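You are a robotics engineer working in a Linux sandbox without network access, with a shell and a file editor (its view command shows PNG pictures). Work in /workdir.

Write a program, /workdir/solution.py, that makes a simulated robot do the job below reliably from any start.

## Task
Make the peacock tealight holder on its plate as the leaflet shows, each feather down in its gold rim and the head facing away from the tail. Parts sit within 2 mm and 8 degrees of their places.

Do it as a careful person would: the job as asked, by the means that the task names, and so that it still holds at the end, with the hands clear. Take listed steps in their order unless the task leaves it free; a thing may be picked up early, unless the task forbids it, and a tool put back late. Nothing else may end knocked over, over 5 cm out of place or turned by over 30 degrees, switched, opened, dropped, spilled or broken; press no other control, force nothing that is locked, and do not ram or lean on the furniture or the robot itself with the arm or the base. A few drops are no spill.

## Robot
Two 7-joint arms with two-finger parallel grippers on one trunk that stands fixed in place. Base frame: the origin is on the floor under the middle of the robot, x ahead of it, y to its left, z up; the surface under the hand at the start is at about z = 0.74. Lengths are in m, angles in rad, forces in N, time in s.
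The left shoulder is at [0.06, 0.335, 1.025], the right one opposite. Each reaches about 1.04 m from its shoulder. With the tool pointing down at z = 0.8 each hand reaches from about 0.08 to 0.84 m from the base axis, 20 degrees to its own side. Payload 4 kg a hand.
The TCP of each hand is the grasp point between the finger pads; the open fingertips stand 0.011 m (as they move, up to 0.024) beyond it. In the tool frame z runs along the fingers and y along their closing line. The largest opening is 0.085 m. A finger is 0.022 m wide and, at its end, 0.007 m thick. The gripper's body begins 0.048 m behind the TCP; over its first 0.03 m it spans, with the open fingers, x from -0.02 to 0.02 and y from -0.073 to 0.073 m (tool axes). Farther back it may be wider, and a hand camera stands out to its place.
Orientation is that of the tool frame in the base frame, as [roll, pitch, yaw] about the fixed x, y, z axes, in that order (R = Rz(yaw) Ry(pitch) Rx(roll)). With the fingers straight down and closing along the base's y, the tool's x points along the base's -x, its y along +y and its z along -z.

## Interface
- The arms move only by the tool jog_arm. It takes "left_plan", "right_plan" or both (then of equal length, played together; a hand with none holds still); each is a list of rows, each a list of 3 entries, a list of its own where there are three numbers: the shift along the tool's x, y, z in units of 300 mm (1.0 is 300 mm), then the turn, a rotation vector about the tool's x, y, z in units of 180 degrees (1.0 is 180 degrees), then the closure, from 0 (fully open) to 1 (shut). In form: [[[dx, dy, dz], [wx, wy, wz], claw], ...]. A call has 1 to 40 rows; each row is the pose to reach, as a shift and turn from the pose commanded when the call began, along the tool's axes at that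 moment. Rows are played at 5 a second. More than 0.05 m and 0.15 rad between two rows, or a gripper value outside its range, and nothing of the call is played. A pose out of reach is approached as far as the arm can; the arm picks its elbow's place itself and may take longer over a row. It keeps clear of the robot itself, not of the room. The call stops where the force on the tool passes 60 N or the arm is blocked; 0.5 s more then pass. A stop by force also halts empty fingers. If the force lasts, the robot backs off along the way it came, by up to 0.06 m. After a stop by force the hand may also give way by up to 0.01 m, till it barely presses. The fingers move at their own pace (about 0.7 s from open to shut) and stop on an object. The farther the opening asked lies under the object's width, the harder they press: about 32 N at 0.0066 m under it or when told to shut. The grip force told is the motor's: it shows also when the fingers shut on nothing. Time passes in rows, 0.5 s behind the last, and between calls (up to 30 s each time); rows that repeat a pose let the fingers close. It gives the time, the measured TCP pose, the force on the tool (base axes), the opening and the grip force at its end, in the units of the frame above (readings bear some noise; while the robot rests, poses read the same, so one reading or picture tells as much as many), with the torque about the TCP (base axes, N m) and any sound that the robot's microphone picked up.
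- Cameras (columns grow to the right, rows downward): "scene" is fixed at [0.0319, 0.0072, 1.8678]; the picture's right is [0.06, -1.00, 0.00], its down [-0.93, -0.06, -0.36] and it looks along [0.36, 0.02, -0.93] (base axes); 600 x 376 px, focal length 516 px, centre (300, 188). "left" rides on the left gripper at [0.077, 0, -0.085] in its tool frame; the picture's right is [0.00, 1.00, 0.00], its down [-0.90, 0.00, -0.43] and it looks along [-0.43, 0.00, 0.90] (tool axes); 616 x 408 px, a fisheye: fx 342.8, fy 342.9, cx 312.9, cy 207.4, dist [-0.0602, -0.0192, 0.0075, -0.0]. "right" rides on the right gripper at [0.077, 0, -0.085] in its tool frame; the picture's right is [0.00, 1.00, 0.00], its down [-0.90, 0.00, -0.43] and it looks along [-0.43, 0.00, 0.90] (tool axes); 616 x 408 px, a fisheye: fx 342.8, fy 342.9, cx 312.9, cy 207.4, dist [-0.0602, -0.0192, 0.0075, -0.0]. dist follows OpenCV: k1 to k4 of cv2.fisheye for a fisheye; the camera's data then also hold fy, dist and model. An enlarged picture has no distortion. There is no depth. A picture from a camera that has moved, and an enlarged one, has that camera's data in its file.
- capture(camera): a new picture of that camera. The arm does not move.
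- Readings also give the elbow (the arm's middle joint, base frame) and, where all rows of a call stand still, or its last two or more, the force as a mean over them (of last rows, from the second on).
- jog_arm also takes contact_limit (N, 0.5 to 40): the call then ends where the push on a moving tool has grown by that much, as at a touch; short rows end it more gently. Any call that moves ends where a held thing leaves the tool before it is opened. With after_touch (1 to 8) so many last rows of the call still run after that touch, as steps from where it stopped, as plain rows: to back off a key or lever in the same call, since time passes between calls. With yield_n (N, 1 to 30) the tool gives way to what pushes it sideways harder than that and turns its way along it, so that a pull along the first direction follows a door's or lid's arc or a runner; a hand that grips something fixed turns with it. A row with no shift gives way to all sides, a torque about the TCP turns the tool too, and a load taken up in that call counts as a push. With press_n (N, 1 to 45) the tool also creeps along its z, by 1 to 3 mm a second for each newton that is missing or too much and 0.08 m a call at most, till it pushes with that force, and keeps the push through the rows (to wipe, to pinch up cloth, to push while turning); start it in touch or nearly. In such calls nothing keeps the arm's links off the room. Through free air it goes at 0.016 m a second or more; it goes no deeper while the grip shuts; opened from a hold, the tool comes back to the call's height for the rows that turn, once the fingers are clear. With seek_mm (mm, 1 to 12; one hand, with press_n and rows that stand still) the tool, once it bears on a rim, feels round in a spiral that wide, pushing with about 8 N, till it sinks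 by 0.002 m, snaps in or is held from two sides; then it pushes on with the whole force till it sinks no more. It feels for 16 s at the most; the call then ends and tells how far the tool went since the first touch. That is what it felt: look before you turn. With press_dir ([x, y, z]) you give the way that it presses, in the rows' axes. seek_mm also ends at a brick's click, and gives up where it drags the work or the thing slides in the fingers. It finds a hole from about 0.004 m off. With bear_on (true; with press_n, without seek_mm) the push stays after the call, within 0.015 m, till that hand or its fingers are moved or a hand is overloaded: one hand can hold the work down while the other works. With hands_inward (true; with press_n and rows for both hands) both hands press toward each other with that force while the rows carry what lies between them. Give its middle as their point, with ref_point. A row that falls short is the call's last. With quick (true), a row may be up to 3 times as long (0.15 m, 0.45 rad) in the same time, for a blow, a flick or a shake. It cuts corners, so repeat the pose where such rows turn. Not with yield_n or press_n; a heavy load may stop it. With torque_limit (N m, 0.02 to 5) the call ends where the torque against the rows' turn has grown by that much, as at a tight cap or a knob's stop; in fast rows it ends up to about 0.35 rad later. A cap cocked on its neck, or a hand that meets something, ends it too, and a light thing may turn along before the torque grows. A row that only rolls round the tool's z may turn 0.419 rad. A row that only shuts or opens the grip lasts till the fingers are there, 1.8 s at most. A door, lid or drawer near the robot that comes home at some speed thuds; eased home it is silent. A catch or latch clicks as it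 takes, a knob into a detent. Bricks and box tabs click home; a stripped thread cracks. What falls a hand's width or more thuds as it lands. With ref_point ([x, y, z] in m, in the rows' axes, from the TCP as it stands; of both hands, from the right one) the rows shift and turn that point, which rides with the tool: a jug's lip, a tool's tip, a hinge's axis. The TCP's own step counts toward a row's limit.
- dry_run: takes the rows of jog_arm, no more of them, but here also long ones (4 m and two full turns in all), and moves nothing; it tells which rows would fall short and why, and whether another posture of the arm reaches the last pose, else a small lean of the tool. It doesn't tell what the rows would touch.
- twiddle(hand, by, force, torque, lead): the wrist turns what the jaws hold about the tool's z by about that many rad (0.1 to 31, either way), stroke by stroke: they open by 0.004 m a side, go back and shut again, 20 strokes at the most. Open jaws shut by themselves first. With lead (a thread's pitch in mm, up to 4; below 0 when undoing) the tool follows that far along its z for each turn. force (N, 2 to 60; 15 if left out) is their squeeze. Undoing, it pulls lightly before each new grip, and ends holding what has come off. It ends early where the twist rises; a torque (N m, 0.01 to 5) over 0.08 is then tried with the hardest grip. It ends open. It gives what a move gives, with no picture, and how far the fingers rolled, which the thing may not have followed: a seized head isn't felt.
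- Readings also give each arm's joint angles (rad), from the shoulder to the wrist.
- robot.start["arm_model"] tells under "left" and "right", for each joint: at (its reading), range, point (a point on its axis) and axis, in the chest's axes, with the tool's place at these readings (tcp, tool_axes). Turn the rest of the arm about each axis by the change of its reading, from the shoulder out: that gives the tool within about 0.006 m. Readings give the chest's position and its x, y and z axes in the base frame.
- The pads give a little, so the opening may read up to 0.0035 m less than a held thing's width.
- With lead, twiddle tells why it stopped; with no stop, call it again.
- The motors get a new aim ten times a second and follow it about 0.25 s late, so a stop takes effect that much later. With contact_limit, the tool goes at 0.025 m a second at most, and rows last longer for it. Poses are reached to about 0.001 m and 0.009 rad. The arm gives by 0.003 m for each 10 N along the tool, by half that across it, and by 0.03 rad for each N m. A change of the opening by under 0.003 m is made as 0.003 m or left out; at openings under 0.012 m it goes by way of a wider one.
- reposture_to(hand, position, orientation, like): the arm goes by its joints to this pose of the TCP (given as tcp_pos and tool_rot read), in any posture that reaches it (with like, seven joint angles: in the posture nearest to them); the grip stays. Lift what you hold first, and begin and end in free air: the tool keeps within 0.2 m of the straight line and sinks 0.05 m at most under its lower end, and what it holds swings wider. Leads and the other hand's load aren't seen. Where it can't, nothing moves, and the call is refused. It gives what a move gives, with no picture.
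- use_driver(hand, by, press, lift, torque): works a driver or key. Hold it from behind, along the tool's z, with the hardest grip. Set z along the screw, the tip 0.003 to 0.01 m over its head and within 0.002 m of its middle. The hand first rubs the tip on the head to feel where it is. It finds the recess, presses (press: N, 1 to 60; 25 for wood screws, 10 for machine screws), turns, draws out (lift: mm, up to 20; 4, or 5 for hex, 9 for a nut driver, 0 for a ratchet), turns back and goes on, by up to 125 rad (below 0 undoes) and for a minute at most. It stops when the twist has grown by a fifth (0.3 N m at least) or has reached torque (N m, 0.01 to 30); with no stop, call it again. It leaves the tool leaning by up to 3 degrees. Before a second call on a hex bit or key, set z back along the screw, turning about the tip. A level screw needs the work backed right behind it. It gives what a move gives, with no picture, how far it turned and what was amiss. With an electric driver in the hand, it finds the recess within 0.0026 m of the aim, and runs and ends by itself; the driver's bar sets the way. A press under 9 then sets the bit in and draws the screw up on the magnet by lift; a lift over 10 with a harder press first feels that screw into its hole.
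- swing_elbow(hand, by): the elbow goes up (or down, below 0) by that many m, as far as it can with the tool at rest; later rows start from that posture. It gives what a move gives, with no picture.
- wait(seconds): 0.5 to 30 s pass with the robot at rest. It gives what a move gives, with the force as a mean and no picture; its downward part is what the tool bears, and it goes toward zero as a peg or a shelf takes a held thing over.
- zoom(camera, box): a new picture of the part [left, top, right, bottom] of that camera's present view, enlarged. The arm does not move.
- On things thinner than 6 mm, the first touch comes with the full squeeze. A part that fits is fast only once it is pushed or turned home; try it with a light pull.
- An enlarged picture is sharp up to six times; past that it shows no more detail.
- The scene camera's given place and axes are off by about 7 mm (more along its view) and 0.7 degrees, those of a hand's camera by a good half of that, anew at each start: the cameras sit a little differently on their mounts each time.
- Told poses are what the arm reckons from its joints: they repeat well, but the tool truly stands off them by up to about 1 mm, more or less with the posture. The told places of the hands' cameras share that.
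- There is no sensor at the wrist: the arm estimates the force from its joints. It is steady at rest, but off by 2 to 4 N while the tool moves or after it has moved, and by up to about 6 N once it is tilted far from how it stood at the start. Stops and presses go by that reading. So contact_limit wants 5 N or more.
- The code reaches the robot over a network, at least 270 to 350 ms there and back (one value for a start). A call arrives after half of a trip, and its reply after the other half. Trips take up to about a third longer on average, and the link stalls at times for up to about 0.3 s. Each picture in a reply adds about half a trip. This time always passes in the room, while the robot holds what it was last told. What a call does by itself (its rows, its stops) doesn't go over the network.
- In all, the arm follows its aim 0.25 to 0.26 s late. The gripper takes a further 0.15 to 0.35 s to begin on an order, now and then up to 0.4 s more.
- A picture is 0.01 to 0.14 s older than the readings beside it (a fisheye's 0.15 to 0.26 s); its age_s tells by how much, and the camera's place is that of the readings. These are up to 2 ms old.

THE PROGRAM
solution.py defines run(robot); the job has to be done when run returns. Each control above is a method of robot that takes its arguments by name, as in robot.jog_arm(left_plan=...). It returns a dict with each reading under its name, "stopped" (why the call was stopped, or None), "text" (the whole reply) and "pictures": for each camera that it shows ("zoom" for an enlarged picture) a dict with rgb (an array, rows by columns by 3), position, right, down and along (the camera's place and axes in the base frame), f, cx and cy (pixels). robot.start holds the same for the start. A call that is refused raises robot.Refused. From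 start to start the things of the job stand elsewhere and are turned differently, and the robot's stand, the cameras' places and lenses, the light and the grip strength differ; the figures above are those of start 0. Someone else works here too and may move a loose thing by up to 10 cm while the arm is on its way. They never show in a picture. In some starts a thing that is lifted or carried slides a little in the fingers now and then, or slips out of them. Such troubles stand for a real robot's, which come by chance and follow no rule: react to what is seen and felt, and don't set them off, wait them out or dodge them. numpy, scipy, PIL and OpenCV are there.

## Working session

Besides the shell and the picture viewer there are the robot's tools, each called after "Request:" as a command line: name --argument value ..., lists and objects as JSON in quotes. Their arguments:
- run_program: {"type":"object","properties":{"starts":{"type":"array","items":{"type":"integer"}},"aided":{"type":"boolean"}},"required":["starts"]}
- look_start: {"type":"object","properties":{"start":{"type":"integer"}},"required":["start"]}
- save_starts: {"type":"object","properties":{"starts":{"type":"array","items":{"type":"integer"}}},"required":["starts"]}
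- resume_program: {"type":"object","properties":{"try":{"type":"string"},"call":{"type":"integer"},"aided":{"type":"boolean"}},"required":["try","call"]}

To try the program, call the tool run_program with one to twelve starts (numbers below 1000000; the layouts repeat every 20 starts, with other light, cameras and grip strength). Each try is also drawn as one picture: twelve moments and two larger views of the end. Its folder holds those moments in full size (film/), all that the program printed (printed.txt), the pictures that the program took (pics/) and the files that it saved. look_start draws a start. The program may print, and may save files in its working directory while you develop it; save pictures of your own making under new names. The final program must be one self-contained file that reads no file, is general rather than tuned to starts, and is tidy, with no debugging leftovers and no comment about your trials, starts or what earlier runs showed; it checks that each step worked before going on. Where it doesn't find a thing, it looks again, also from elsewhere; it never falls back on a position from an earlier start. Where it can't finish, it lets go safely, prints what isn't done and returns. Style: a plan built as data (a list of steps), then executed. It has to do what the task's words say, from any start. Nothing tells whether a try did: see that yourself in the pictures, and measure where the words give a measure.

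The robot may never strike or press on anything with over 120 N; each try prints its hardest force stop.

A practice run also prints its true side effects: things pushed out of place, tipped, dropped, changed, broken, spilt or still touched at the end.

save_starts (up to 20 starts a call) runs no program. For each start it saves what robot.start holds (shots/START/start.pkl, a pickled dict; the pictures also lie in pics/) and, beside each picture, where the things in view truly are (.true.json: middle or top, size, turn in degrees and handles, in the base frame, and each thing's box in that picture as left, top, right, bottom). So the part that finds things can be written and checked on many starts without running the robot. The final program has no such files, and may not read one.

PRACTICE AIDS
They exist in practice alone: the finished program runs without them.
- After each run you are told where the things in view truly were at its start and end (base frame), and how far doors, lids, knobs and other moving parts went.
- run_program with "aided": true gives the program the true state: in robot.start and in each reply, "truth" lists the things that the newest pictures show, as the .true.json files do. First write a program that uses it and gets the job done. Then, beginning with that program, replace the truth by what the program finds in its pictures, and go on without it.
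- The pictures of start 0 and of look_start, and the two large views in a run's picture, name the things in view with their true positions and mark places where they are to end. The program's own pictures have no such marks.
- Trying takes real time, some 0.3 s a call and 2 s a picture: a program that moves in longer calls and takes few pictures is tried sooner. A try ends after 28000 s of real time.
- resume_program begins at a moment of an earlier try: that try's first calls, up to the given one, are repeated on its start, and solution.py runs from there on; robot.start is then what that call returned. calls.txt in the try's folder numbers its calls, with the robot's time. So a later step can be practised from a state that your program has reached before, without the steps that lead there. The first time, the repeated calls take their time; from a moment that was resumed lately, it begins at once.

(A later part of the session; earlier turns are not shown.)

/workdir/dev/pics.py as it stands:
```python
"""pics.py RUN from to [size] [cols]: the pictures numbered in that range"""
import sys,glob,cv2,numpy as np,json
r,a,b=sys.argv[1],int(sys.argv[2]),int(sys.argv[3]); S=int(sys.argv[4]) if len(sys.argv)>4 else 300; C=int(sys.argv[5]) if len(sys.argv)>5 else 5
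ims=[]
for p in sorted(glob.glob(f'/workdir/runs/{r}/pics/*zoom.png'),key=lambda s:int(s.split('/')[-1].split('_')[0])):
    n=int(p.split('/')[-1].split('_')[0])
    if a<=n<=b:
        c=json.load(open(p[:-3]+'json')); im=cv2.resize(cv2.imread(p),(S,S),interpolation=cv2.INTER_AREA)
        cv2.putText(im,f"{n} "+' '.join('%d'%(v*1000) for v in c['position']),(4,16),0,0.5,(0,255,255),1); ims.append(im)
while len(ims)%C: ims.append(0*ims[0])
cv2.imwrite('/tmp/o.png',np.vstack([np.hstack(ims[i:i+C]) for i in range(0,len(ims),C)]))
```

```bash
cd /workdir/dev && python pics.py 046_start313 957 967 480 3; cat ../src/30_view.py
```

```text
# ---------------------------------------------------------------- pictures

CAMERA = pose(spin([0, -25.48 * DEG, 0]) @ spin([0, 0, np.pi / 2]), (0.0768, 0.0, -0.0845))
WIDE_BOX = (70, 0, 556, 370)
TABLE_GUESS = 0.74

# Per colour: the middle and half-width of its hue in degrees, and the chroma at which it begins.
HUES = {"green": (150, 38, 0.30), "teal": (212, 23, 0.38), "blue": (258, 22, 0.32), "purple": (306, 25, 0.32),
        "red": (3, 28, 0.22), "gold": (91, 21, 0.34), "wood": (58, 20, 0.13)}


def ramp(value, middle, width):
    return np.clip((value - middle) / width + 0.5, 0, 1)


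def sample(mask, pixels):
    """The mask at these pixels; outside the picture its nearest border counts."""
    at = np.clip(np.round(pixels).astype(int), 0, np.array(mask.shape[::-1]) - 1)
    return mask[at[..., 1], at[..., 0]]


def disc(radius):
    size = 2 * max(int(round(radius)), 1) + 1
    return cv2.getStructuringElement(cv2.MORPH_ELLIPSE, (size, size))


@dataclass(eq=False)
class Lens:
    """What calibration finds for one hand camera: the errors of its mount and its height, and its colour of the felt."""
    mount: np.ndarray = field(default_factory=lambda: np.eye(4))
    grey: np.ndarray = field(default_factory=lambda: np.array([155.0, 145.0, 121.0]))
    lift: float = 0.0


class Image:
    """A white-balanced picture with maps, from 0 to 1, of how much each pixel is of a colour."""

    def __init__(self, rgb, cell):
        self.rgb, self.cell = rgb.astype(np.float32), cell
        self.maps = {}

    @cached_property
    def tone(self):
        r, g, b = cv2.split(np.log(cv2.GaussianBlur(self.rgb, (0, 0), 0.8) + 12))
        u, v = (r - g) / 2 ** 0.5, (r + g - 2 * b) / 6 ** 0.5
        return np.degrees(np.arctan2(v, u)), np.hypot(u, v), (r + g + b) / 3 - np.log(140)

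    def map(self, colour):
        if colour not in self.maps:
            self.maps[colour] = self.compute(colour).astype(np.float32)
        return self.maps[colour]

    def compute(self, colour):
        hue, chroma, light = self.tone
        if colour == "any":
            return np.log(cv2.GaussianBlur(self.rgb, (0, 0), 1.0) + 20)
        if colour == "shine":
            return cv2.GaussianBlur(self.rgb[..., 1] - 0.5 * self.rgb[..., 2], (0, 0), 0.6) / 60
        if colour == "dark":
            return np.clip(-np.log(cv2.GaussianBlur(self.rgb.max(2), (0, 0), 0.8) / 128 + 0.2), -0.1, 0.7) / 0.6
        if colour == "shade":
            return np.clip(-np.log(cv2.GaussianBlur(self.rgb[..., 0], (0, 0), 0.8) / 128 + 0.12), 0.3, 2) / 2
        if colour == "felt":
            return ramp(-chroma, -0.13, 0.1) * ramp(light, -0.85, 0.2)
        if colour == "paper":
            return ramp(-chroma, -0.14, 0.12) * ramp(light, 0.0, 0.3)
        if colour == "white":
            scale = self.cell / (8 * MM)
            small = cv2.resize(np.clip(light * 80 + 160, 0, 255).astype(np.uint8), None, fx=scale, fy=scale,
                               interpolation=cv2.INTER_AREA)
            around = cv2.resize(cv2.medianBlur(small, 13).astype(np.float32), light.shape[::-1]) / 80 - 2
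            return ramp(light - around, 0.25, 0.25) * ramp(-chroma, -0.22, 0.1) * ramp(light, -0.05, 0.2)
        middle, half, start = HUES[colour]
        off = np.abs((hue - middle + 180) % 360 - 180)
        likeness = ramp(chroma, start, 0.6 * start) * ramp(-off, -half, 8)
        if colour == "gold":
            r, g, b = cv2.split(self.rgb)
            return np.maximum(likeness, ramp(g, 180, 20) * ramp(g - b, 10, 12) * ramp(g - 0.75 * r - 0.25 * b, 0, 8))
        return likeness

    def blobs(self, colour, allowed):
        """The outer contours of the patches of a colour, with small gaps closed."""
        mask = ((self.map(colour) > 0.5) & allowed).astype(np.uint8)
        mask = cv2.morphologyEx(mask, cv2.MORPH_CLOSE, disc(1.5 * MM / self.cell))
        if self.cell < 0.8 * MM:
            mask = cv2.morphologyEx(mask, cv2.MORPH_OPEN, disc(0.9 * MM / self.cell))
        contours = cv2.findContours(mask, cv2.RETR_EXTERNAL, cv2.CHAIN_APPROX_NONE)[0]
        return [c[:, 0] for c in contours if cv2.contourArea(cv2.convexHull(c)) * self.cell ** 2 > 60 * MM ** 2]


class View(Image):
    """An enlarged (pinhole) picture of a hand camera, with the place it was taken from."""

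    def __init__(self, picture, lens, opening, distance):
        self.picture, self.lens, self.opening, self.distance = picture, lens, opening, distance
        self.raw = picture["rgb"]
        super().__init__(self.raw * (128 / lens.grey), distance / picture["f"])
        self.f = picture["f"]
        self.centre = np.array([picture["cx"], picture["cy"]]) - 0.5
        axes = np.array([picture["right"], picture["down"], picture["along"]]).T
        self.told = pose(Rotation.from_matrix(axes).as_matrix(), picture["position"] + UP * lens.lift)
        self.tool = self.told @ inv(CAMERA)

    def compute(self, colour):
        likeness = super().compute(colour)
        if colour == "white" and self.lens.grey.max() > 220:    # nothing can look much brighter than such felt
            glare = ramp(self.raw.min(2).astype(np.float32), 244, 12)
            return np.maximum(likeness, cv2.morphologyEx(glare, cv2.MORPH_OPEN, disc(2 * MM / self.cell)))
        return likeness

    @property
    def camera(self):
        return self.told @ self.lens.mount

    @property
    def eye(self):
        return self.camera[:3, 3]

    def project(self, points):
        q = moved(inv(self.camera), points)
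        return q[..., :2] / np.maximum(q[..., 2:], 0.01) * self.f + self.centre

    def rays(self, pixels):
        flat = (np.asarray(pixels, float) - self.centre) / self.f
        return np.concatenate([flat, np.ones_like(flat[..., :1])], -1) @ self.camera[:3, :3].T

    def on_level(self, pixels, z):
        """Where the rays through these pixels meet the level z."""
        rays = self.rays(pixels)
        return self.eye + rays * (z - self.eye[2]) / np.minimum(rays[..., 2:], -1e-3)

    def contains(self, pixels, border=2):
        size = np.array(self.raw.shape[1::-1])
        return ((pixels >= border) & (pixels <= size - 1 - border)).all(-1)

    def across(self, T, points, tangents, outward):
        """The pixels of edge points and the edges' outward normals in the picture."""
        pixels = self.project(moved(T, points))
        along = unit(self.project(moved(T, points + 1e-4 * tangents)) - pixels)
        normals = along[:, ::-1] * (1, -1)
        out = self.project(moved(T, points + 1e-4 * unit(outward))) - pixels
        return pixels, normals * np.sign((normals * out).sum(1))[:, None]

    def cover(self, bodies, margin=0):
        """The mask of the pixels that convex bodies cover, grown by a margin in pixels."""
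        mask = np.zeros(self.raw.shape[:2], np.uint8)
        for body in bodies:
            hull = cv2.convexHull(np.clip(self.project(body), -3e4, 3e4).astype(np.float32))
            cv2.fillConvexPoly(mask, np.round(hull * 16).astype(np.int32), 1, shift=4)
        return (cv2.dilate(mask, disc(margin)) if margin else mask) > 0

    def gripper(self):
        """The mask of the hand's own fingers."""
        return self.cover([moved(self.tool, body) for body in gripper_bodies(self.opening)], self.f / 70)


def balanced(views, area):
    """The views with each lens's white balance taken from an area that, but for the plate, is mostly felt."""
    for lens in {view.lens for view in views}:
        felt = [view.raw[view.cover([area]) & ~view.gripper() & (view.map("red") < 0.5)] for view in views if view.lens is lens]
        lens.grey = np.median(np.vstack(felt), 0)
    return [View(view.picture, view.lens, view.opening, view.distance) for view in views]


class Overhead(Image):
    """Views laid flat on one level and seen from above; each spot comes from the nearest camera."""

    def __init__(self, views, blind, low, high, level, cell):
        self.low, self.level = np.array(low, float), level
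        x, y = np.meshgrid(*(np.arange(a, b, cell) for a, b in zip(low, high)))
        self.points = np.dstack([x, y, np.full_like(x, level)])
        nearest = np.full(x.shape, np.inf)
        rgb = np.full(self.points.shape, 128, np.float32)
        for view in views:
            pixels = view.project(self.points).astype(np.float32)
            distance = np.linalg.norm(self.points - view.eye, axis=2)
            better = view.contains(pixels) & ~sample(blind(view), pixels) & (distance < nearest)
            smooth = cv2.GaussianBlur(view.raw * (128 / view.lens.grey).astype(np.float32), (0, 0),
                                      0.4 * max(cell / view.cell, 0.5))
            rgb[better] = cv2.remap(smooth, pixels, None, cv2.INTER_LINEAR)[better]
            nearest[better] = distance[better]
        self.seen = np.isfinite(nearest)
        super().__init__(rgb, cell)

    def place(self, pixels):
        pixels = np.asarray(pixels, float)
        return np.concatenate([pixels * self.cell + self.low, np.full_like(pixels[..., :1], self.level)], -1)
```

View /tmp/o.png

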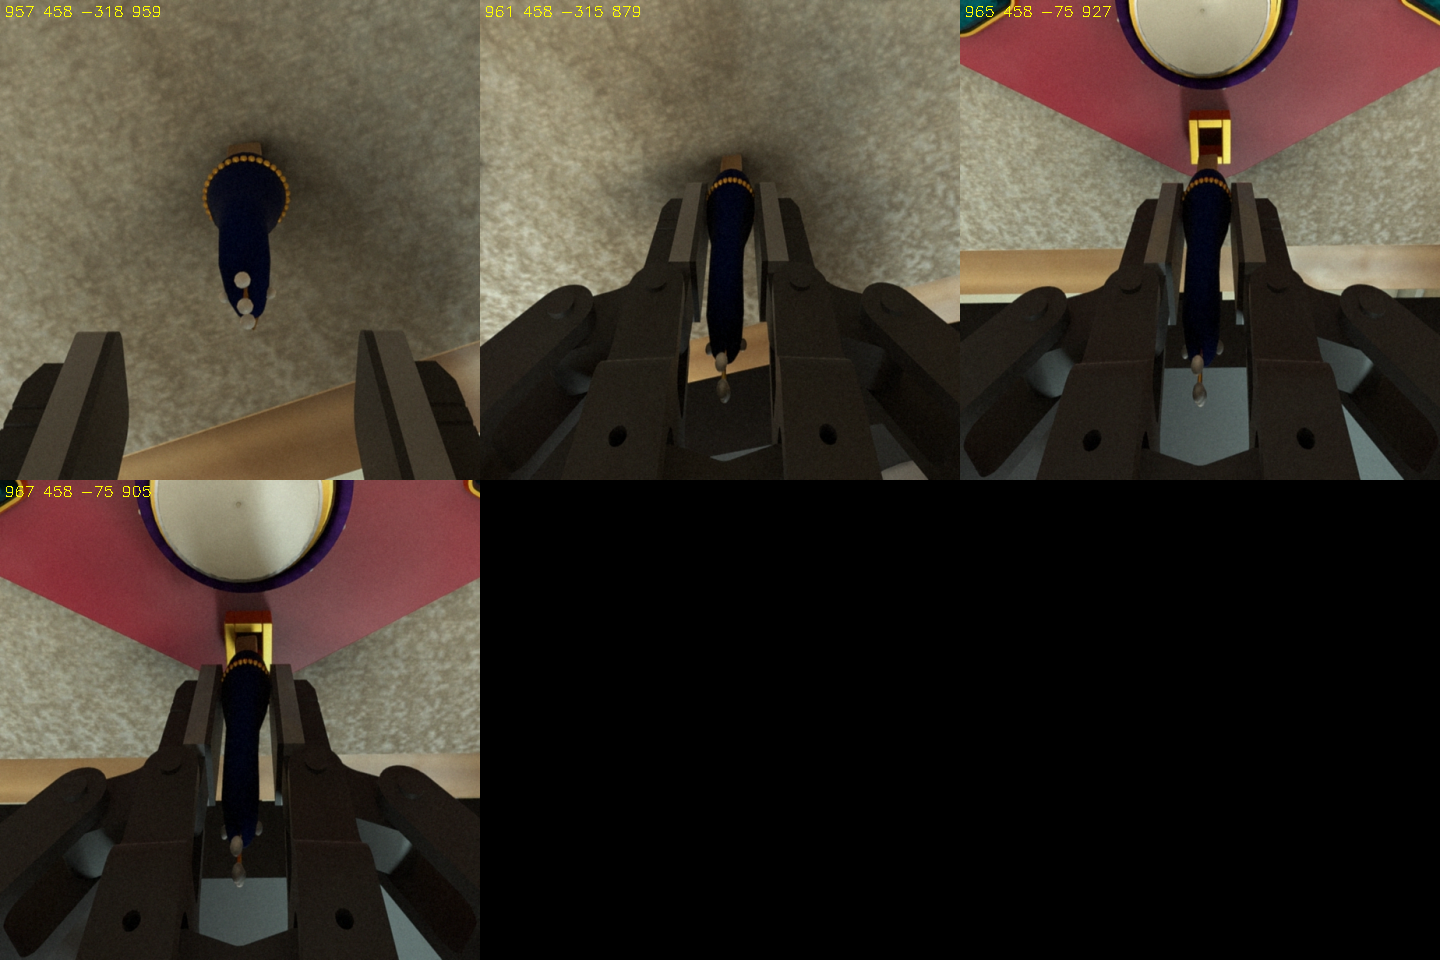

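```bash
cd /workdir && cat src/35_fit.py; sed -n 1,60p runs/046_start313/trace.txt | grep -v "^      " | cut -c1-170 | head -24
```

```text
# ---------------------------------------------------------------- fitting shapes to pictures

FREE = (0.05, 0.05, 0.05, 1.0, 1.0, 1.0)
SLIDING = (0.02, 0.02, 1e-5, 1e-4, 1e-4, 0.2)


@dataclass
class Fit:
    pose: np.ndarray
    support: float = 0.0        # the share of the expected outline that was found
    expected: int = 0           # how many of its points should have been in view
    information: np.ndarray = None


def find_edges(view, colour, pixels, normals, reach, exact):
    """How far along each normal, in pixels, the colour ends (or any colour changes most), and how sharply.

    With exact, the edge is then set on the steepest change of the picture itself.
    """
    step = 0.75
    width = int(np.clip(reach / 3, 2, 1.4 * MM / view.cell + 2) / step)
    count = int(reach / step) + width + 4
    offsets = np.arange(-count, count + 1) * step
    lines = (pixels[:, None] + normals[:, None] * offsets[:, None]).astype(np.float32)

    def profile(layer):
        return cv2.remap(layer, lines, None, cv2.INTER_LINEAR, borderMode=cv2.BORDER_REPLICATE)

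    def peak(values, width):
        sums = np.cumsum(values, 1)
        drop = (2 * sums[:, width:-width] - sums[:, :-2 * width] - sums[:, 2 * width:]) / width
        drop = np.linalg.norm(drop, axis=2) if drop.ndim > 2 else drop
        at = offsets[width:-width] + step / 2
        best = (drop * np.exp(-0.6 * (at / reach) ** 2) * (np.abs(at) <= reach))[:, 1:-1].argmax(1) + 1
        before, top, after = (drop[np.arange(len(drop)), best + k] for k in (-1, 0, 1))
        return at[best] + step * np.clip((before - after) / np.minimum(2 * (before - 2 * top + after), -1e-6), -1, 1), top

    found, sharpness = peak(profile(view.map(colour)), width)
    if exact:
        rgb = profile(view.rgb)
        inside, outside = (rgb[:, np.abs(offsets - side * 2.5) < 1.6].mean(1) for side in (-1, 1))
        found = peak((rgb * unit(inside - outside)[:, None]).sum(2), 2)[0]
    return found, sharpness


def stiffness_of(give, axes):
    """The spring that holds a pose, from how far it may give along and about the axes."""
    both = np.kron(np.eye(2), axes)
    return both @ np.diag(1 / np.square(give)) @ both.T


def settle(points, normals, levels, T, start, stiffness, slack):
    """Moves T so that its points come onto their planes (normal . x = level); outliers are ignored."""
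    for _ in range(5):
        gaps = (moved(T, points) * normals).sum(1) - levels
        local = normals @ T[:3, :3]
        jacobian = np.c_[local, np.cross(points, local)]
        weights = 1 / (1 + (gaps / slack) ** 2) ** 1.5 / (2 * slack) ** 2
        information = (jacobian.T * weights) @ jacobian
        pull = (jacobian.T * weights) @ gaps + stiffness @ untwist(inv(start) @ T)
        T = T @ twist(-np.linalg.solve(information + stiffness, pull))
    return T, (moved(T, points) * normals).sum(1) - levels, information


def align(model, colour, views, start, reach, give=FREE, blind=None, exact=True, axes=np.eye(3)):
    """Fits a model's outline to the edges in the views, searching within reach of the pose start.

    give is how far the pose may stray along and about the axes; blind(view) masks what is hidden.
    """
    stiffness = stiffness_of(give, start[:3, :3].T @ axes)
    T, finest = start, max(0.4 * MM, 2 * max(view.cell for view in views))
    masks = [blind(view) if blind else None for view in views]
    reaches = [reach] + list(np.geomspace(reach, finest, max(int(np.log(reach / finest) / 0.45), 0) + 2)) + [finest]
    for stage, reach in enumerate(reaches):
        points, normals, levels, expected = [], [], [], 0
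        for view, mask in zip(views, masks):
            outline = model.outline(view, T)
            pixels, across = view.across(T, *outline)
            shown = view.contains(pixels, 5) & (True if mask is None else ~sample(mask, pixels))
            if not shown.any():
                continue
            pixels, across = pixels[shown], across[shown]
            offsets, sharpness = find_edges(view, colour, pixels, across, reach / view.cell,
                                            exact and stage >= len(reaches) - 2)
            edge, clear = pixels + across * offsets[:, None], sharpness > 0.12
            planes = unit(np.cross(view.rays(edge), view.rays(edge + across[:, ::-1] * (1, -1))))[clear]
            points.append(outline[0][shown][clear])
            normals.append(planes)
            levels.append(planes @ view.eye)
            expected += len(pixels)
        if sum(map(len, points)) < 15:
            return Fit(start, 0.0, expected)
        T, gaps, information = settle(np.vstack(points), np.vstack(normals), np.concatenate(levels),
                                      T, start, stiffness, 0.4 * reach)
    return Fit(T, (np.abs(gaps) < 0.75 * finest).sum() / expected, expected, information)


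def best_of(fits):
    return max(fits, key=lambda fit: fit.support)


def orientations(form):
    """Rotations spread over all that look different for this form of part."""
    count = 600 if form == "round" else 200
    z = 1 - 2 * np.arange(count) / count
    around = np.arange(count) * 2.39996
    ups = np.c_[np.sqrt(1 - z ** 2) * np.cos(around), np.sqrt(1 - z ** 2) * np.sin(around), z]
    tilts = [rotation_onto(UP, up) for up in ups if form == "head" or up[2] > -0.05]
    yaws = [0.0] if form == "round" else np.arange(0, 360, 15) * DEG
    return np.array([tilt @ spin(UP * yaw) for tilt in tilts for yaw in yaws], np.float32)


ORIENTATIONS = {form: orientations(form) for form in ("feather", "round", "head")}


def poses_within(kind, views, contours):
    """The poses, best first, in which the part fills the hulls of its patches in two or more views."""
    normals, levels = [], []
    directions = circle(1.0, n=28)[:, :2]
    for view, contour in zip(views, contours):
        edge = directions * ((contour @ directions.T).max(0)[:, None] + 0.5)
        planes = unit(np.cross(view.rays(edge), view.rays(edge + directions[:, ::-1] * (1, -1))))
        planes *= np.sign(((view.rays(edge + directions) - view.rays(edge)) * planes).sum(1))[:, None]
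        normals.append(planes)
        levels.append(planes @ view.eye)
    normals, levels = np.vstack(normals), np.concatenate(levels)
    points, rotations = kind.shape.points, ORIENTATIONS[kind.form]
    corners = points[ConvexHull(points, qhull_options="QJ").vertices].astype(np.float32)
    turned = normals.astype(np.float32) @ rotations
    room = levels - np.concatenate([(chunk @ corners.T).max(2) for chunk in np.array_split(turned, 24)])
    places = room @ np.linalg.pinv(normals).T
    misfit = np.abs(room - places @ normals.T).mean(1)
    results, damping = [], stiffness_of([0.02] * 3 + [0.2] * 3, np.eye(3))
    for _ in range(6):
        best = misfit.argmin()
        T = pose(Rotation.from_matrix(rotations[best]).as_matrix(), places[best])
        for slack in (3, 2, 1.5, 1, 1, 0.7):
            touching = corners[(normals @ T[:3, :3] @ corners.T).argmax(1)].astype(float)
            T, gaps, _ = settle(touching, normals, levels, T, T, damping, slack * MM)
        results.append((float(np.minimum(np.abs(gaps), 3 * MM).mean()), T))
        misfit[(rotations * rotations[best]).sum((1, 2)) > 1 + 2 * np.cos(35 * DEG)] = np.inf
    return sorted(results, key=lambda result: result[0])


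def poses_covering(kind, views, evidence, near):
    """The poses near a point, best first, in which a round part's silhouette best covers each view's evidence for it."""
    def coarse(view, layer):
        scale = view.cell / (1.2 * MM)
        return cv2.resize(layer.astype(np.float32), None, fx=scale, fy=scale, interpolation=cv2.INTER_AREA)

    steps, results = np.arange(-40, 41, 2) * MM, []
    shifts, layers = lattice(steps, steps, np.arange(-8, 9, 2) * MM), list(map(coarse, views, evidence))
    for rise, rotation in product((-18 * MM, 0, 18 * MM), ORIENTATIONS["round"][::3]):
        middle = near + UP * rise
        T, scores = pose(rotation, middle) @ shift(*-kind.middle), 0
        for view, layer in zip(views, layers):
            inside = coarse(view, view.cover([moved(T, piece) for piece in kind.shape.pieces]))
            band = cv2.dilate(inside, disc(3)) - inside
            pixels = view.project(middle + shifts) * view.cell / (1.2 * MM)
            anchor = np.clip(pixels[len(pixels) // 2], 0, np.array(layer.shape[::-1]) - 1).astype(int)
            template = inside / (inside.sum() + 1) - band / (band.sum() + 1)
            response = cv2.filter2D(layer, -1, template, anchor=anchor.tolist(), borderType=cv2.BORDER_CONSTANT)
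            scores = scores + sample(response, pixels - 0.5)
        results.append((float(scores.max()), shift(*shifts[scores.argmax()]) @ T))
    return [T for _, T in sorted(results, key=lambda result: -result[0])]


def calibrate(lens, plate_views, finger_view, plate):
    """Finds the camera's mount from views of the plate and of the fingers; returns the plate's pose and the misfit."""
    jitter = np.diag(np.square([0.3 * MM] * 3 + [0.001] * 3))
    offsets = sorted(lattice(*[np.arange(-2, 3) * 7 * MM] * 3), key=span)

    def sighting(model, colour, view, start, reach, **options):
        """The model's pose in the camera's frame, and the weight that it deserves."""
        fit = Fit(start)
        for offset in offsets:
            if fit.support < 0.85:
                fit = best_of([fit, align(model, colour, [view], start @ shift(*offset), reach, **options)])
        if fit.support < 0.65:
            raise Trouble("the plate or the fingers were not seen clearly")
        covariance = np.linalg.inv(6 * fit.information + np.eye(6)) + jitter
        return inv(view.camera) @ fit.pose, np.linalg.cholesky(np.linalg.inv(covariance)).T

    def unpack(x):
        return twist(x[:6]), plate @ shift(*x[6:9]) @ turn("z", x[9])

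    def residuals(x):
        mount, place = unpack(x)
        return np.concatenate([weight @ untwist(inv(place) @ told @ mount @ seen) for told, seen, weight in plates]
                              + [weight @ untwist(CAMERA @ mount @ seen) for seen, weight in pads] + [x[:6] / 0.008])

    for reach, finger_views in ((7 * MM, []), (3.5 * MM, [finger_view]), (2 * MM, [finger_view])):
        plates = [(view.told, *sighting(PLATE_EDGES, "shine", view, plate, reach, blind=View.gripper, exact=False))
                  for view in plate_views]
        pads = [sighting(pad_edges(view.opening), "dark", view, view.tool, reach, give=[0.01] * 6) for view in finger_views]
        solution = least_squares(residuals, np.zeros(10), x_scale=1e-3)
        lens.mount, plate = unpack(solution.x)
    return plate, float(np.abs(solution.fun).max())


[  20     76] survey plate [444. -76. 763.   0.   0.   0.] mat [448.3 -70.8 751.   -0.   -0.    0.4] leaflet [ 653.6 -111.7  740.    -0.    -0.    10.5] grey [array([153.
[  27    106] calibrate [444.5 -75.5 763.3   0.    0.   -0.6] misfit 1.7 mount [ 3.  -2.2  9.3  5.9 -0.4 13.7] 
[  35    160] calibrate [444.9 -73.9 762.1   0.    0.   -0.1] misfit 1.5 mount [-2.4  0.2  2.7  7.1 -3.2 12.4] 
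[  42    175] examine right peacock head [ 595.7 -446.9  747. ] s0.80 n1 -> peacock head [ 545.5 -385.4  825.  -173.3    2.3  116.7] s0.52 n1 mid [ 540.7 -386.2  784.7] T
[  47    183] examine right small green feather [ 303.9 -107.1  758. ] s0.80 n6 -> small green feather [ 305.6 -107.   750.7   -0.     0.   145.1] s0.72 n1 mid [ 302.5 -1
[  47    183] choose_grasp right seat w16 gap3.5 lean0 cost-1.8 [  0.    0.   28.7 180.    0.    0. ] tool [ 305.6 -107.   779.5  180.     0.   145.1] 
[  54    197] measure_load s0.77 d[0.3 0.2] yaw-1.6 mid [ 4.2  0.2 22.9] TRUE purple silk  [-43.3 -82.9  25.6] yaw-215 tilt18 
[  55    199] pick opening 14.8 F 30.2 load [  -0.5    0.1   28.8 -180.     0.     1.6] 
[  59    203] measure_load s1.00 d[-0.3 -0. ] yaw0.8 mid [ 3.9  0.2 22.9] TRUE tealight [-132.    79.7   60.6] yaw-202 tilt0 
[  59    203] track_plate True s0.99/213 d[ 0.  -1.7 -0.   0.   0.  -0.5] 
[  61    206] measure_load s0.96 d[-0. -0.] yaw1.1 mid [ 4.2  0.2 22.9] TRUE tealight [-127.9   84.3   38.5] yaw-200 tilt0 
[  61    206] track_plate True s0.96/161 d[ 0.1  0.1 -0.   0.   0.   0. ] 
[  63    207] measure_load s0.96 d[-0.1 -0. ] yaw0.8 mid [ 4.2  0.2 22.9] TRUE tealight [-127.5   84.4   38.7] yaw-200 tilt0 
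[  63    207] track_plate True s1.00/164 d[ 0.3 -0.2 -0.   0.   0.  -0. ] 
[  63    207] line_up True off [ 0.1 -0.2  6.1  0.1  0.1 -0.3] aim-tcp [0.1 0.3 0.2] 
[  64    210] insert True off [ 0.  -0.3  0.2  0.1  0.1 -0.3] 
[  71    220] track_plate True s0.72/592 d[ 0.5 -0.3 -0.6 -0.   0.  -0. ] 
[  71    220] inspect small green feather in inner rim 1: False [  2.2   0.7   0.5   3.5 -10.    2.3] 0.72 0.61 0.63 0.57 0.70 0.70 TRUE tealight [-126.9  -84.8   -3.7] y
[  71    220] attempt ==== small green feather in inner rim 1 False 
[  75    225] track_plate True s0.68/601 d[ 0.1  0.3 -0.8 -0.   0.  -0. ] 
[  75    225] inspect small green feather in inner rim 1: False [  2.3   0.9   1.2   3.8 -10.5   2.5] 0.68 0.62 0.57 0.74 0.69 0.69 TRUE tealight [-127.2  -84.7   -3.7] y
[  75    225] choose_grasp right seat w16 gap3.5 lean0 cost2.2 [  3.    0.   29.7 180.    0.    0. ] tool [ 462.3 -139.7  793.7 -176.2  -10.5  105.9] 
[  82    236] measure_load s0.75 d[-0.1  0.5] yaw-4.4 mid [ 0.7  0.5 24.2] TRUE tealight [-125.9   91.3    6.2] yaw-196 tilt0 
[  83    239] pick opening 14.8 F 29.9 load [  3.    0.4  30.1 180.   -0.    4.4] 
```

```bash
cd /workdir && ls dev; for r in $(ls -d runs/04[016]_start*); do [ -f $r/trace.txt ] && echo $r $(grep " calibrate " $r/trace.txt | sed 's/.*misfit//; s/  */ /g') "| tp2:" $(grep -B1 " inspect " $r/trace.txt | grep track_plate | sed 's/.* s\([01]\.[0-9]*\)\/.*/\1/' | sort -n | awk '{a[NR]=$1} END{print a[1],a[int(NR/4)+1],a[int(NR/2)+1],NR}'); done
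```

```text
_all.py
at.py
ba.py
base0.py
cal.pkl
cal0.pkl
cases.py
chk.py
chk2.py
collect.py
dbg.py
drop.py
e.py
e1.py
e2.py
e3.py
e4.py
e5.py
e6.py
ed.py
ex.py
exp1.py
exp2.py
exp3.py
exp4.py
exp5.py
far.py
feathers.pkl
fing.py
fv.py
geo.py
geo2.py
geo3.py
groups.pkl
h1.py
head.pkl
heads.py
hl.py
hv.py
inhand.pkl
judge.py
leaf.py
lg.py
lib.py
lv.py
mont.py
n1.py
off.py
p1.py
p2.py
p3.py
p4.py
parts.pkl
pg.py
pg2.py
pg3.py
pics.py
q1.py
q2.py
q3.py
q4.py
q5.py
q6.py
q7.py
r1.py
r2.py
r3.py
r4.py
r5.py
r6.py
r7.py
r8.py
rec.py
replay.py
s1.py
s2.py
s3.pkl
s3.py
s4.py
sheet.py
short.py
solution_v1.py
stats.py
sv.py
t1.py
t10.py
t11.py
t12.py
t13.py
t14.py
t15.py
t16.py
t17.py
t18.py
t19.py
t2.py
t20.py
t21.py
t22.py
t23.py
t24.py
t25.py
t26.py
t27.py
t28.py
t29.py
t3.py
t30.py
t31.py
t32.py
t33.py
t34.py
t35.py
t36.py
t37.py
t38.py
t39.py
t4.py
t5.py
t6.py
t7.py
t8.py
t9.py
tr.sh
trace.py
tv.sh
tw.sh
v1.py
v2.py
w1.py
w10.py
w2.py
w3.py
w4.py
w5.py
w6.py
w7.py
w8.py
w9.py
x3.sh
x_match.py
runs/040_start180 1.2 mount [ 1.8 -4.1 7.9 -0.7 -1.2 0.2] 1.7 mount [-1. -1. -6.6 1.1 -4.5 3.5] | tp2: 0.74 0.83 0.98 23
runs/040_start182 1.7 mount [ 1.5 1.4 -0.3 7.3 13.9 4.6] 1.7 mount [-1.3 -0.6 3.2 8.5 9.5 -1.7] | tp2: 0.91 0.99 1.00 24
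runs/040_start187 1.5 mount [-1.4 0.7 -0.9 9.3 -2.2 -1.8] 0.6 mount [ 0.5 0.3 -1.2 1.9 -0.9 -0.3] | tp2: 0.84 0.98 1.00 24
runs/040_start189 1.4 mount [ 2.4 1. 7.7 11.4 -5.3 -4.3] 1.2 mount [-0.8 2.5 -1.4 -0.7 -2.7 -2.2] | tp2: 0.77 0.94 1.00 26
runs/040_start194 1.1 mount [-1.2 1.7 -0.1 8.7 -2.3 -2.7] 0.9 mount [-0.8 -2.8 -1.3 6.8 3.9 -7.2] | tp2: 0.73 0.99 1.00 22
runs/040_start196 1.1 mount [ 2.4 -3.7 -5. 8.7 -1.5 0.1] 1.1 mount [-1.9 -5.1 -5. -0.6 0.7 0.2] | tp2: 0.74 0.99 1.00 18
runs/041_start261 2.4 mount [ 1.5 1.6 5.2 -0.5 -1. -4.9] 1.2 mount [ 1.9 5. -0.4 6.3 1.7 -0.5] | tp2: 0.85 0.96 0.99 22
runs/041_start263 1.2 mount [-0.5 -2.5 3.6 3.6 -1. 0.8] 0.9 mount [ 3.5 3.8 3.4 -2.2 3.6 3.2] | tp2: 0.84 0.96 1.00 20
runs/041_start264 1.4 mount [ 1. 2.5 -1.1 1. -4.5 -2.9] 2.0 mount [-4.5 3.3 -1.8 6.9 -1.7 2.1] | tp2: 0.67 0.95 1.00 23
runs/041_start265 1.3 mount [ 4.3 1. 8.6 -1.8 1.7 -2.3] 0.8 mount [ 0.1 2.4 -4.3 -5.8 -6.3 -4.1] | tp2: 0.86 0.98 1.00 22
runs/041_start266 0.9 mount [ 1.2 -1.2 2.9 -0.1 0.3 0.2] 0.8 mount [-0.3 -5.2 -3.3 -0.2 -6.7 0.3] | tp2: 0.66 0.78 0.88 22
runs/041_start268 1.4 mount [ 0.8 0.5 0.3 0.7 -8.7 5.7] 1.1 mount [ 0.4 0.9 8.5 4.4 -6.8 -1.7] | tp2: 0.81 0.98 1.00 25
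runs/041_start270 1.0 mount [ 4.6 1.7 -2. 3.2 -0.9 -2.4] 1.5 mount [-2.5 0.5 -1.6 6.1 -9.9 -2.4] | tp2: 0.67 0.82 1.00 28
runs/041_start271 1.2 mount [-1. 4.4 2.5 -6.4 -4.1 0.8] 1.9 mount [ 0.6 2.5 15.2 5.7 -6.1 -0.1] | tp2: 0.70 0.75 0.87 27
runs/041_start272 1.1 mount [ 0.8 1.2 7.8 5.9 -1.7 8.6] 0.6 mount [ 1.7 2.6 0.3 1.5 -0.1 4.8] | tp2: 0.66 0.94 0.99 28
runs/041_start273 1.1 mount [-0.5 -1.6 8.7 7.9 3.1 -1.9] 1.1 mount [-2.7 -3.1 5.7 2.2 5. -0.5] | tp2: 0.97 1.00 1.00 21
runs/041_start275 1.1 mount [ 1.8 -3. 1.4 7.1 -0.9 8.5] 1.6 mount [1.9 1.6 4.2 3.8 4.7 0.7] | tp2: 0.77 1.00 1.00 20
runs/041_start277 1.6 mount [ -3.2 -0.2 4.1 2.7 -10.6 -3.4] 1.2 mount [ 1.3 1.5 -9.4 4.9 8. 4.6] | tp2: 0.71 0.95 0.99 23
runs/046_start303 0.8 mount [-1.8 0.3 -6.1 -1.2 2. 2.5] 2.8 mount [-4. 5.3 13.6 -1.6 0.5 -5.2] | tp2: 0.98 1.00 1.00 20
runs/046_start306 1.8 mount [-0.3 -3.3 -1.5 1.5 -6.2 3.1] 1.1 mount [-0.6 0.4 -4.9 6. -8.6 6.8] | tp2: 0.62 0.68 0.73 54
runs/046_start313 1.7 mount [ 3. -2.2 9.3 5.9 -0.4 13.7] 1.5 mount [-2.4 0.2 2.7 7.1 -3.2 12.4] | tp2: 0.55 0.64 0.68 78
runs/046_start316 1.1 mount [-0.6 1. 1.7 -0.6 -2.6 2.8] 1.6 mount [ 2.6 3.4 1.3 4.5 -4.7 -0.8] | tp2: 0.99 1.00 1.00 24
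```

```bash
cd /workdir/dev && cat replay.py pics.py ba.py | head -170; ls ../runs/046_start313/pics | head -8; cat ../runs/046_start313/pics/$(ls ../runs/046_start313/pics | grep json | sed -n 30p)
```

```text
"""replay(run, stop): runs the present program on a recorded try's replies."""
import sys, glob, os, pickle, cv2, numpy as np
def build(extra=()):
    src = ''.join(open(f).read() for f in sorted(glob.glob('/workdir/src/*.py'))) + open('/workdir/dev/trace.py').read() + ''.join(open(f).read() for f in extra)
    open('/workdir/dev/_all.py', 'w').write(src + '\nREPLAY = True\n')
    sys.path.insert(0, '/workdir/dev'); import _all
    return _all
class End(BaseException): pass
class Replay:
    class Refused(Exception): pass
    def __init__(s, run, stop=10**9):
        D = pickle.load(open(f'/workdir/runs/{run}/log.pkl', 'rb')); s.start, s.log, s.i, s.stop = D['start'], D['log'], 0, stop
        files = sorted(glob.glob(f'/workdir/runs/{run}/pics/*_zoom.png'), key=lambda f: int(os.path.basename(f).split('_')[0]))
        s.files = dict(zip([i for i, l in enumerate(s.log) if l[0] == 'zoom'], files))
    def picture(s, i):
        return dict(s.log[i][2]['pictures']['zoom'], rgb=cv2.imread(s.files[i])[..., ::-1].copy())
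    def __getattr__(s, name):
        def call(**k):
            if s.i >= min(s.stop, len(s.log)): raise End('end')
            n, kk, r = s.log[s.i]
            if n != name: raise End(f'diverged at {s.i}: {name} for {n}')
            if isinstance(r, str): s.i += 1; raise s.Refused(r)
            if n == 'zoom': r = dict(r, pictures={'zoom': s.picture(s.i)})
            s.i += 1
            return r
        return call
"""pics.py RUN from to [size] [cols]: the pictures numbered in that range"""
import sys,glob,cv2,numpy as np,json
r,a,b=sys.argv[1],int(sys.argv[2]),int(sys.argv[3]); S=int(sys.argv[4]) if len(sys.argv)>4 else 300; C=int(sys.argv[5]) if len(sys.argv)>5 else 5
ims=[]
for p in sorted(glob.glob(f'/workdir/runs/{r}/pics/*zoom.png'),key=lambda s:int(s.split('/')[-1].split('_')[0])):
    n=int(p.split('/')[-1].split('_')[0])
    if a<=n<=b:
        c=json.load(open(p[:-3]+'json')); im=cv2.resize(cv2.imread(p),(S,S),interpolation=cv2.INTER_AREA)
        cv2.putText(im,f"{n} "+' '.join('%d'%(v*1000) for v in c['position']),(4,16),0,0.5,(0,255,255),1); ims.append(im)
while len(ims)%C: ims.append(0*ims[0])
cv2.imwrite('/tmp/o.png',np.vstack([np.hstack(ims[i:i+C]) for i in range(0,len(ims),C)]))
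# bundle adjustment on felt features -> hand-eye correction for the recorded views
import sys; sys.path.insert(0,'/workdir/dev')
from mont import *
from base0 import *
from scipy.optimize import least_squares
def camT(p): 
    R=np.array([p['right'],p['down'],p['along']]).T
    return pose(Rot.from_matrix(R).as_matrix(),p['position'])
def ex(v): return pose(Rot.from_rotvec(v[3:6]).as_matrix(),v[:3])
def proj(T,p,P):
    Q=(P-T[:3,3])@T[:3,:3]
    return Q[...,:2]/Q[...,2:]*p['f']+[p['cx']-.5,p['cy']-.5]
def back(T,p,uv,z):
    d=np.c_[(uv-[p['cx']-.5,p['cy']-.5])/p['f'],np.ones(len(uv))]@T[:3,:3].T
    return T[:3,3]+d*((z-T[2,3])/d[:,2])[:,None]
def rect(T,p,z,x0,x1,y0,y1,res):
    X,Y=np.meshgrid(np.arange(x1,x0,-res),np.arange(y1,y0,-res),indexing='ij')
    uv=proj(T,p,np.dstack([X,Y,np.full_like(X,z)])).astype(np.float32)
    return cv2.remap(p['rgb'],uv[...,0],uv[...,1],cv2.INTER_CUBIC)
if __name__=='__main__':
    L=pickle.load(open('runs/005_start0/log.pkl','rb'))
    V=[l['pic'] for l in L if l['tag']=='plate']
    im=[rect(camT(p),p,0.765,0.29,0.54,-0.115,0.165,0.0004) for p in V]
    mont([im[1],im[3]],2,'m.png')
000_left.json
000_left.png
000_right.json
000_right.png
000_scene.json
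000_scene.png
006_zoom.json
006_zoom.png
{"position": [0.4426, -0.0655, 0.8827], "right": [0.9713, 0.2377, -0.001], "down": [0.215, -0.8764, 0.431], "along": [0.1015, -0.4188, -0.9024], "f": 503.4, "cx": 326.2, "cy": 191.1, "age_s": 0.213}
```

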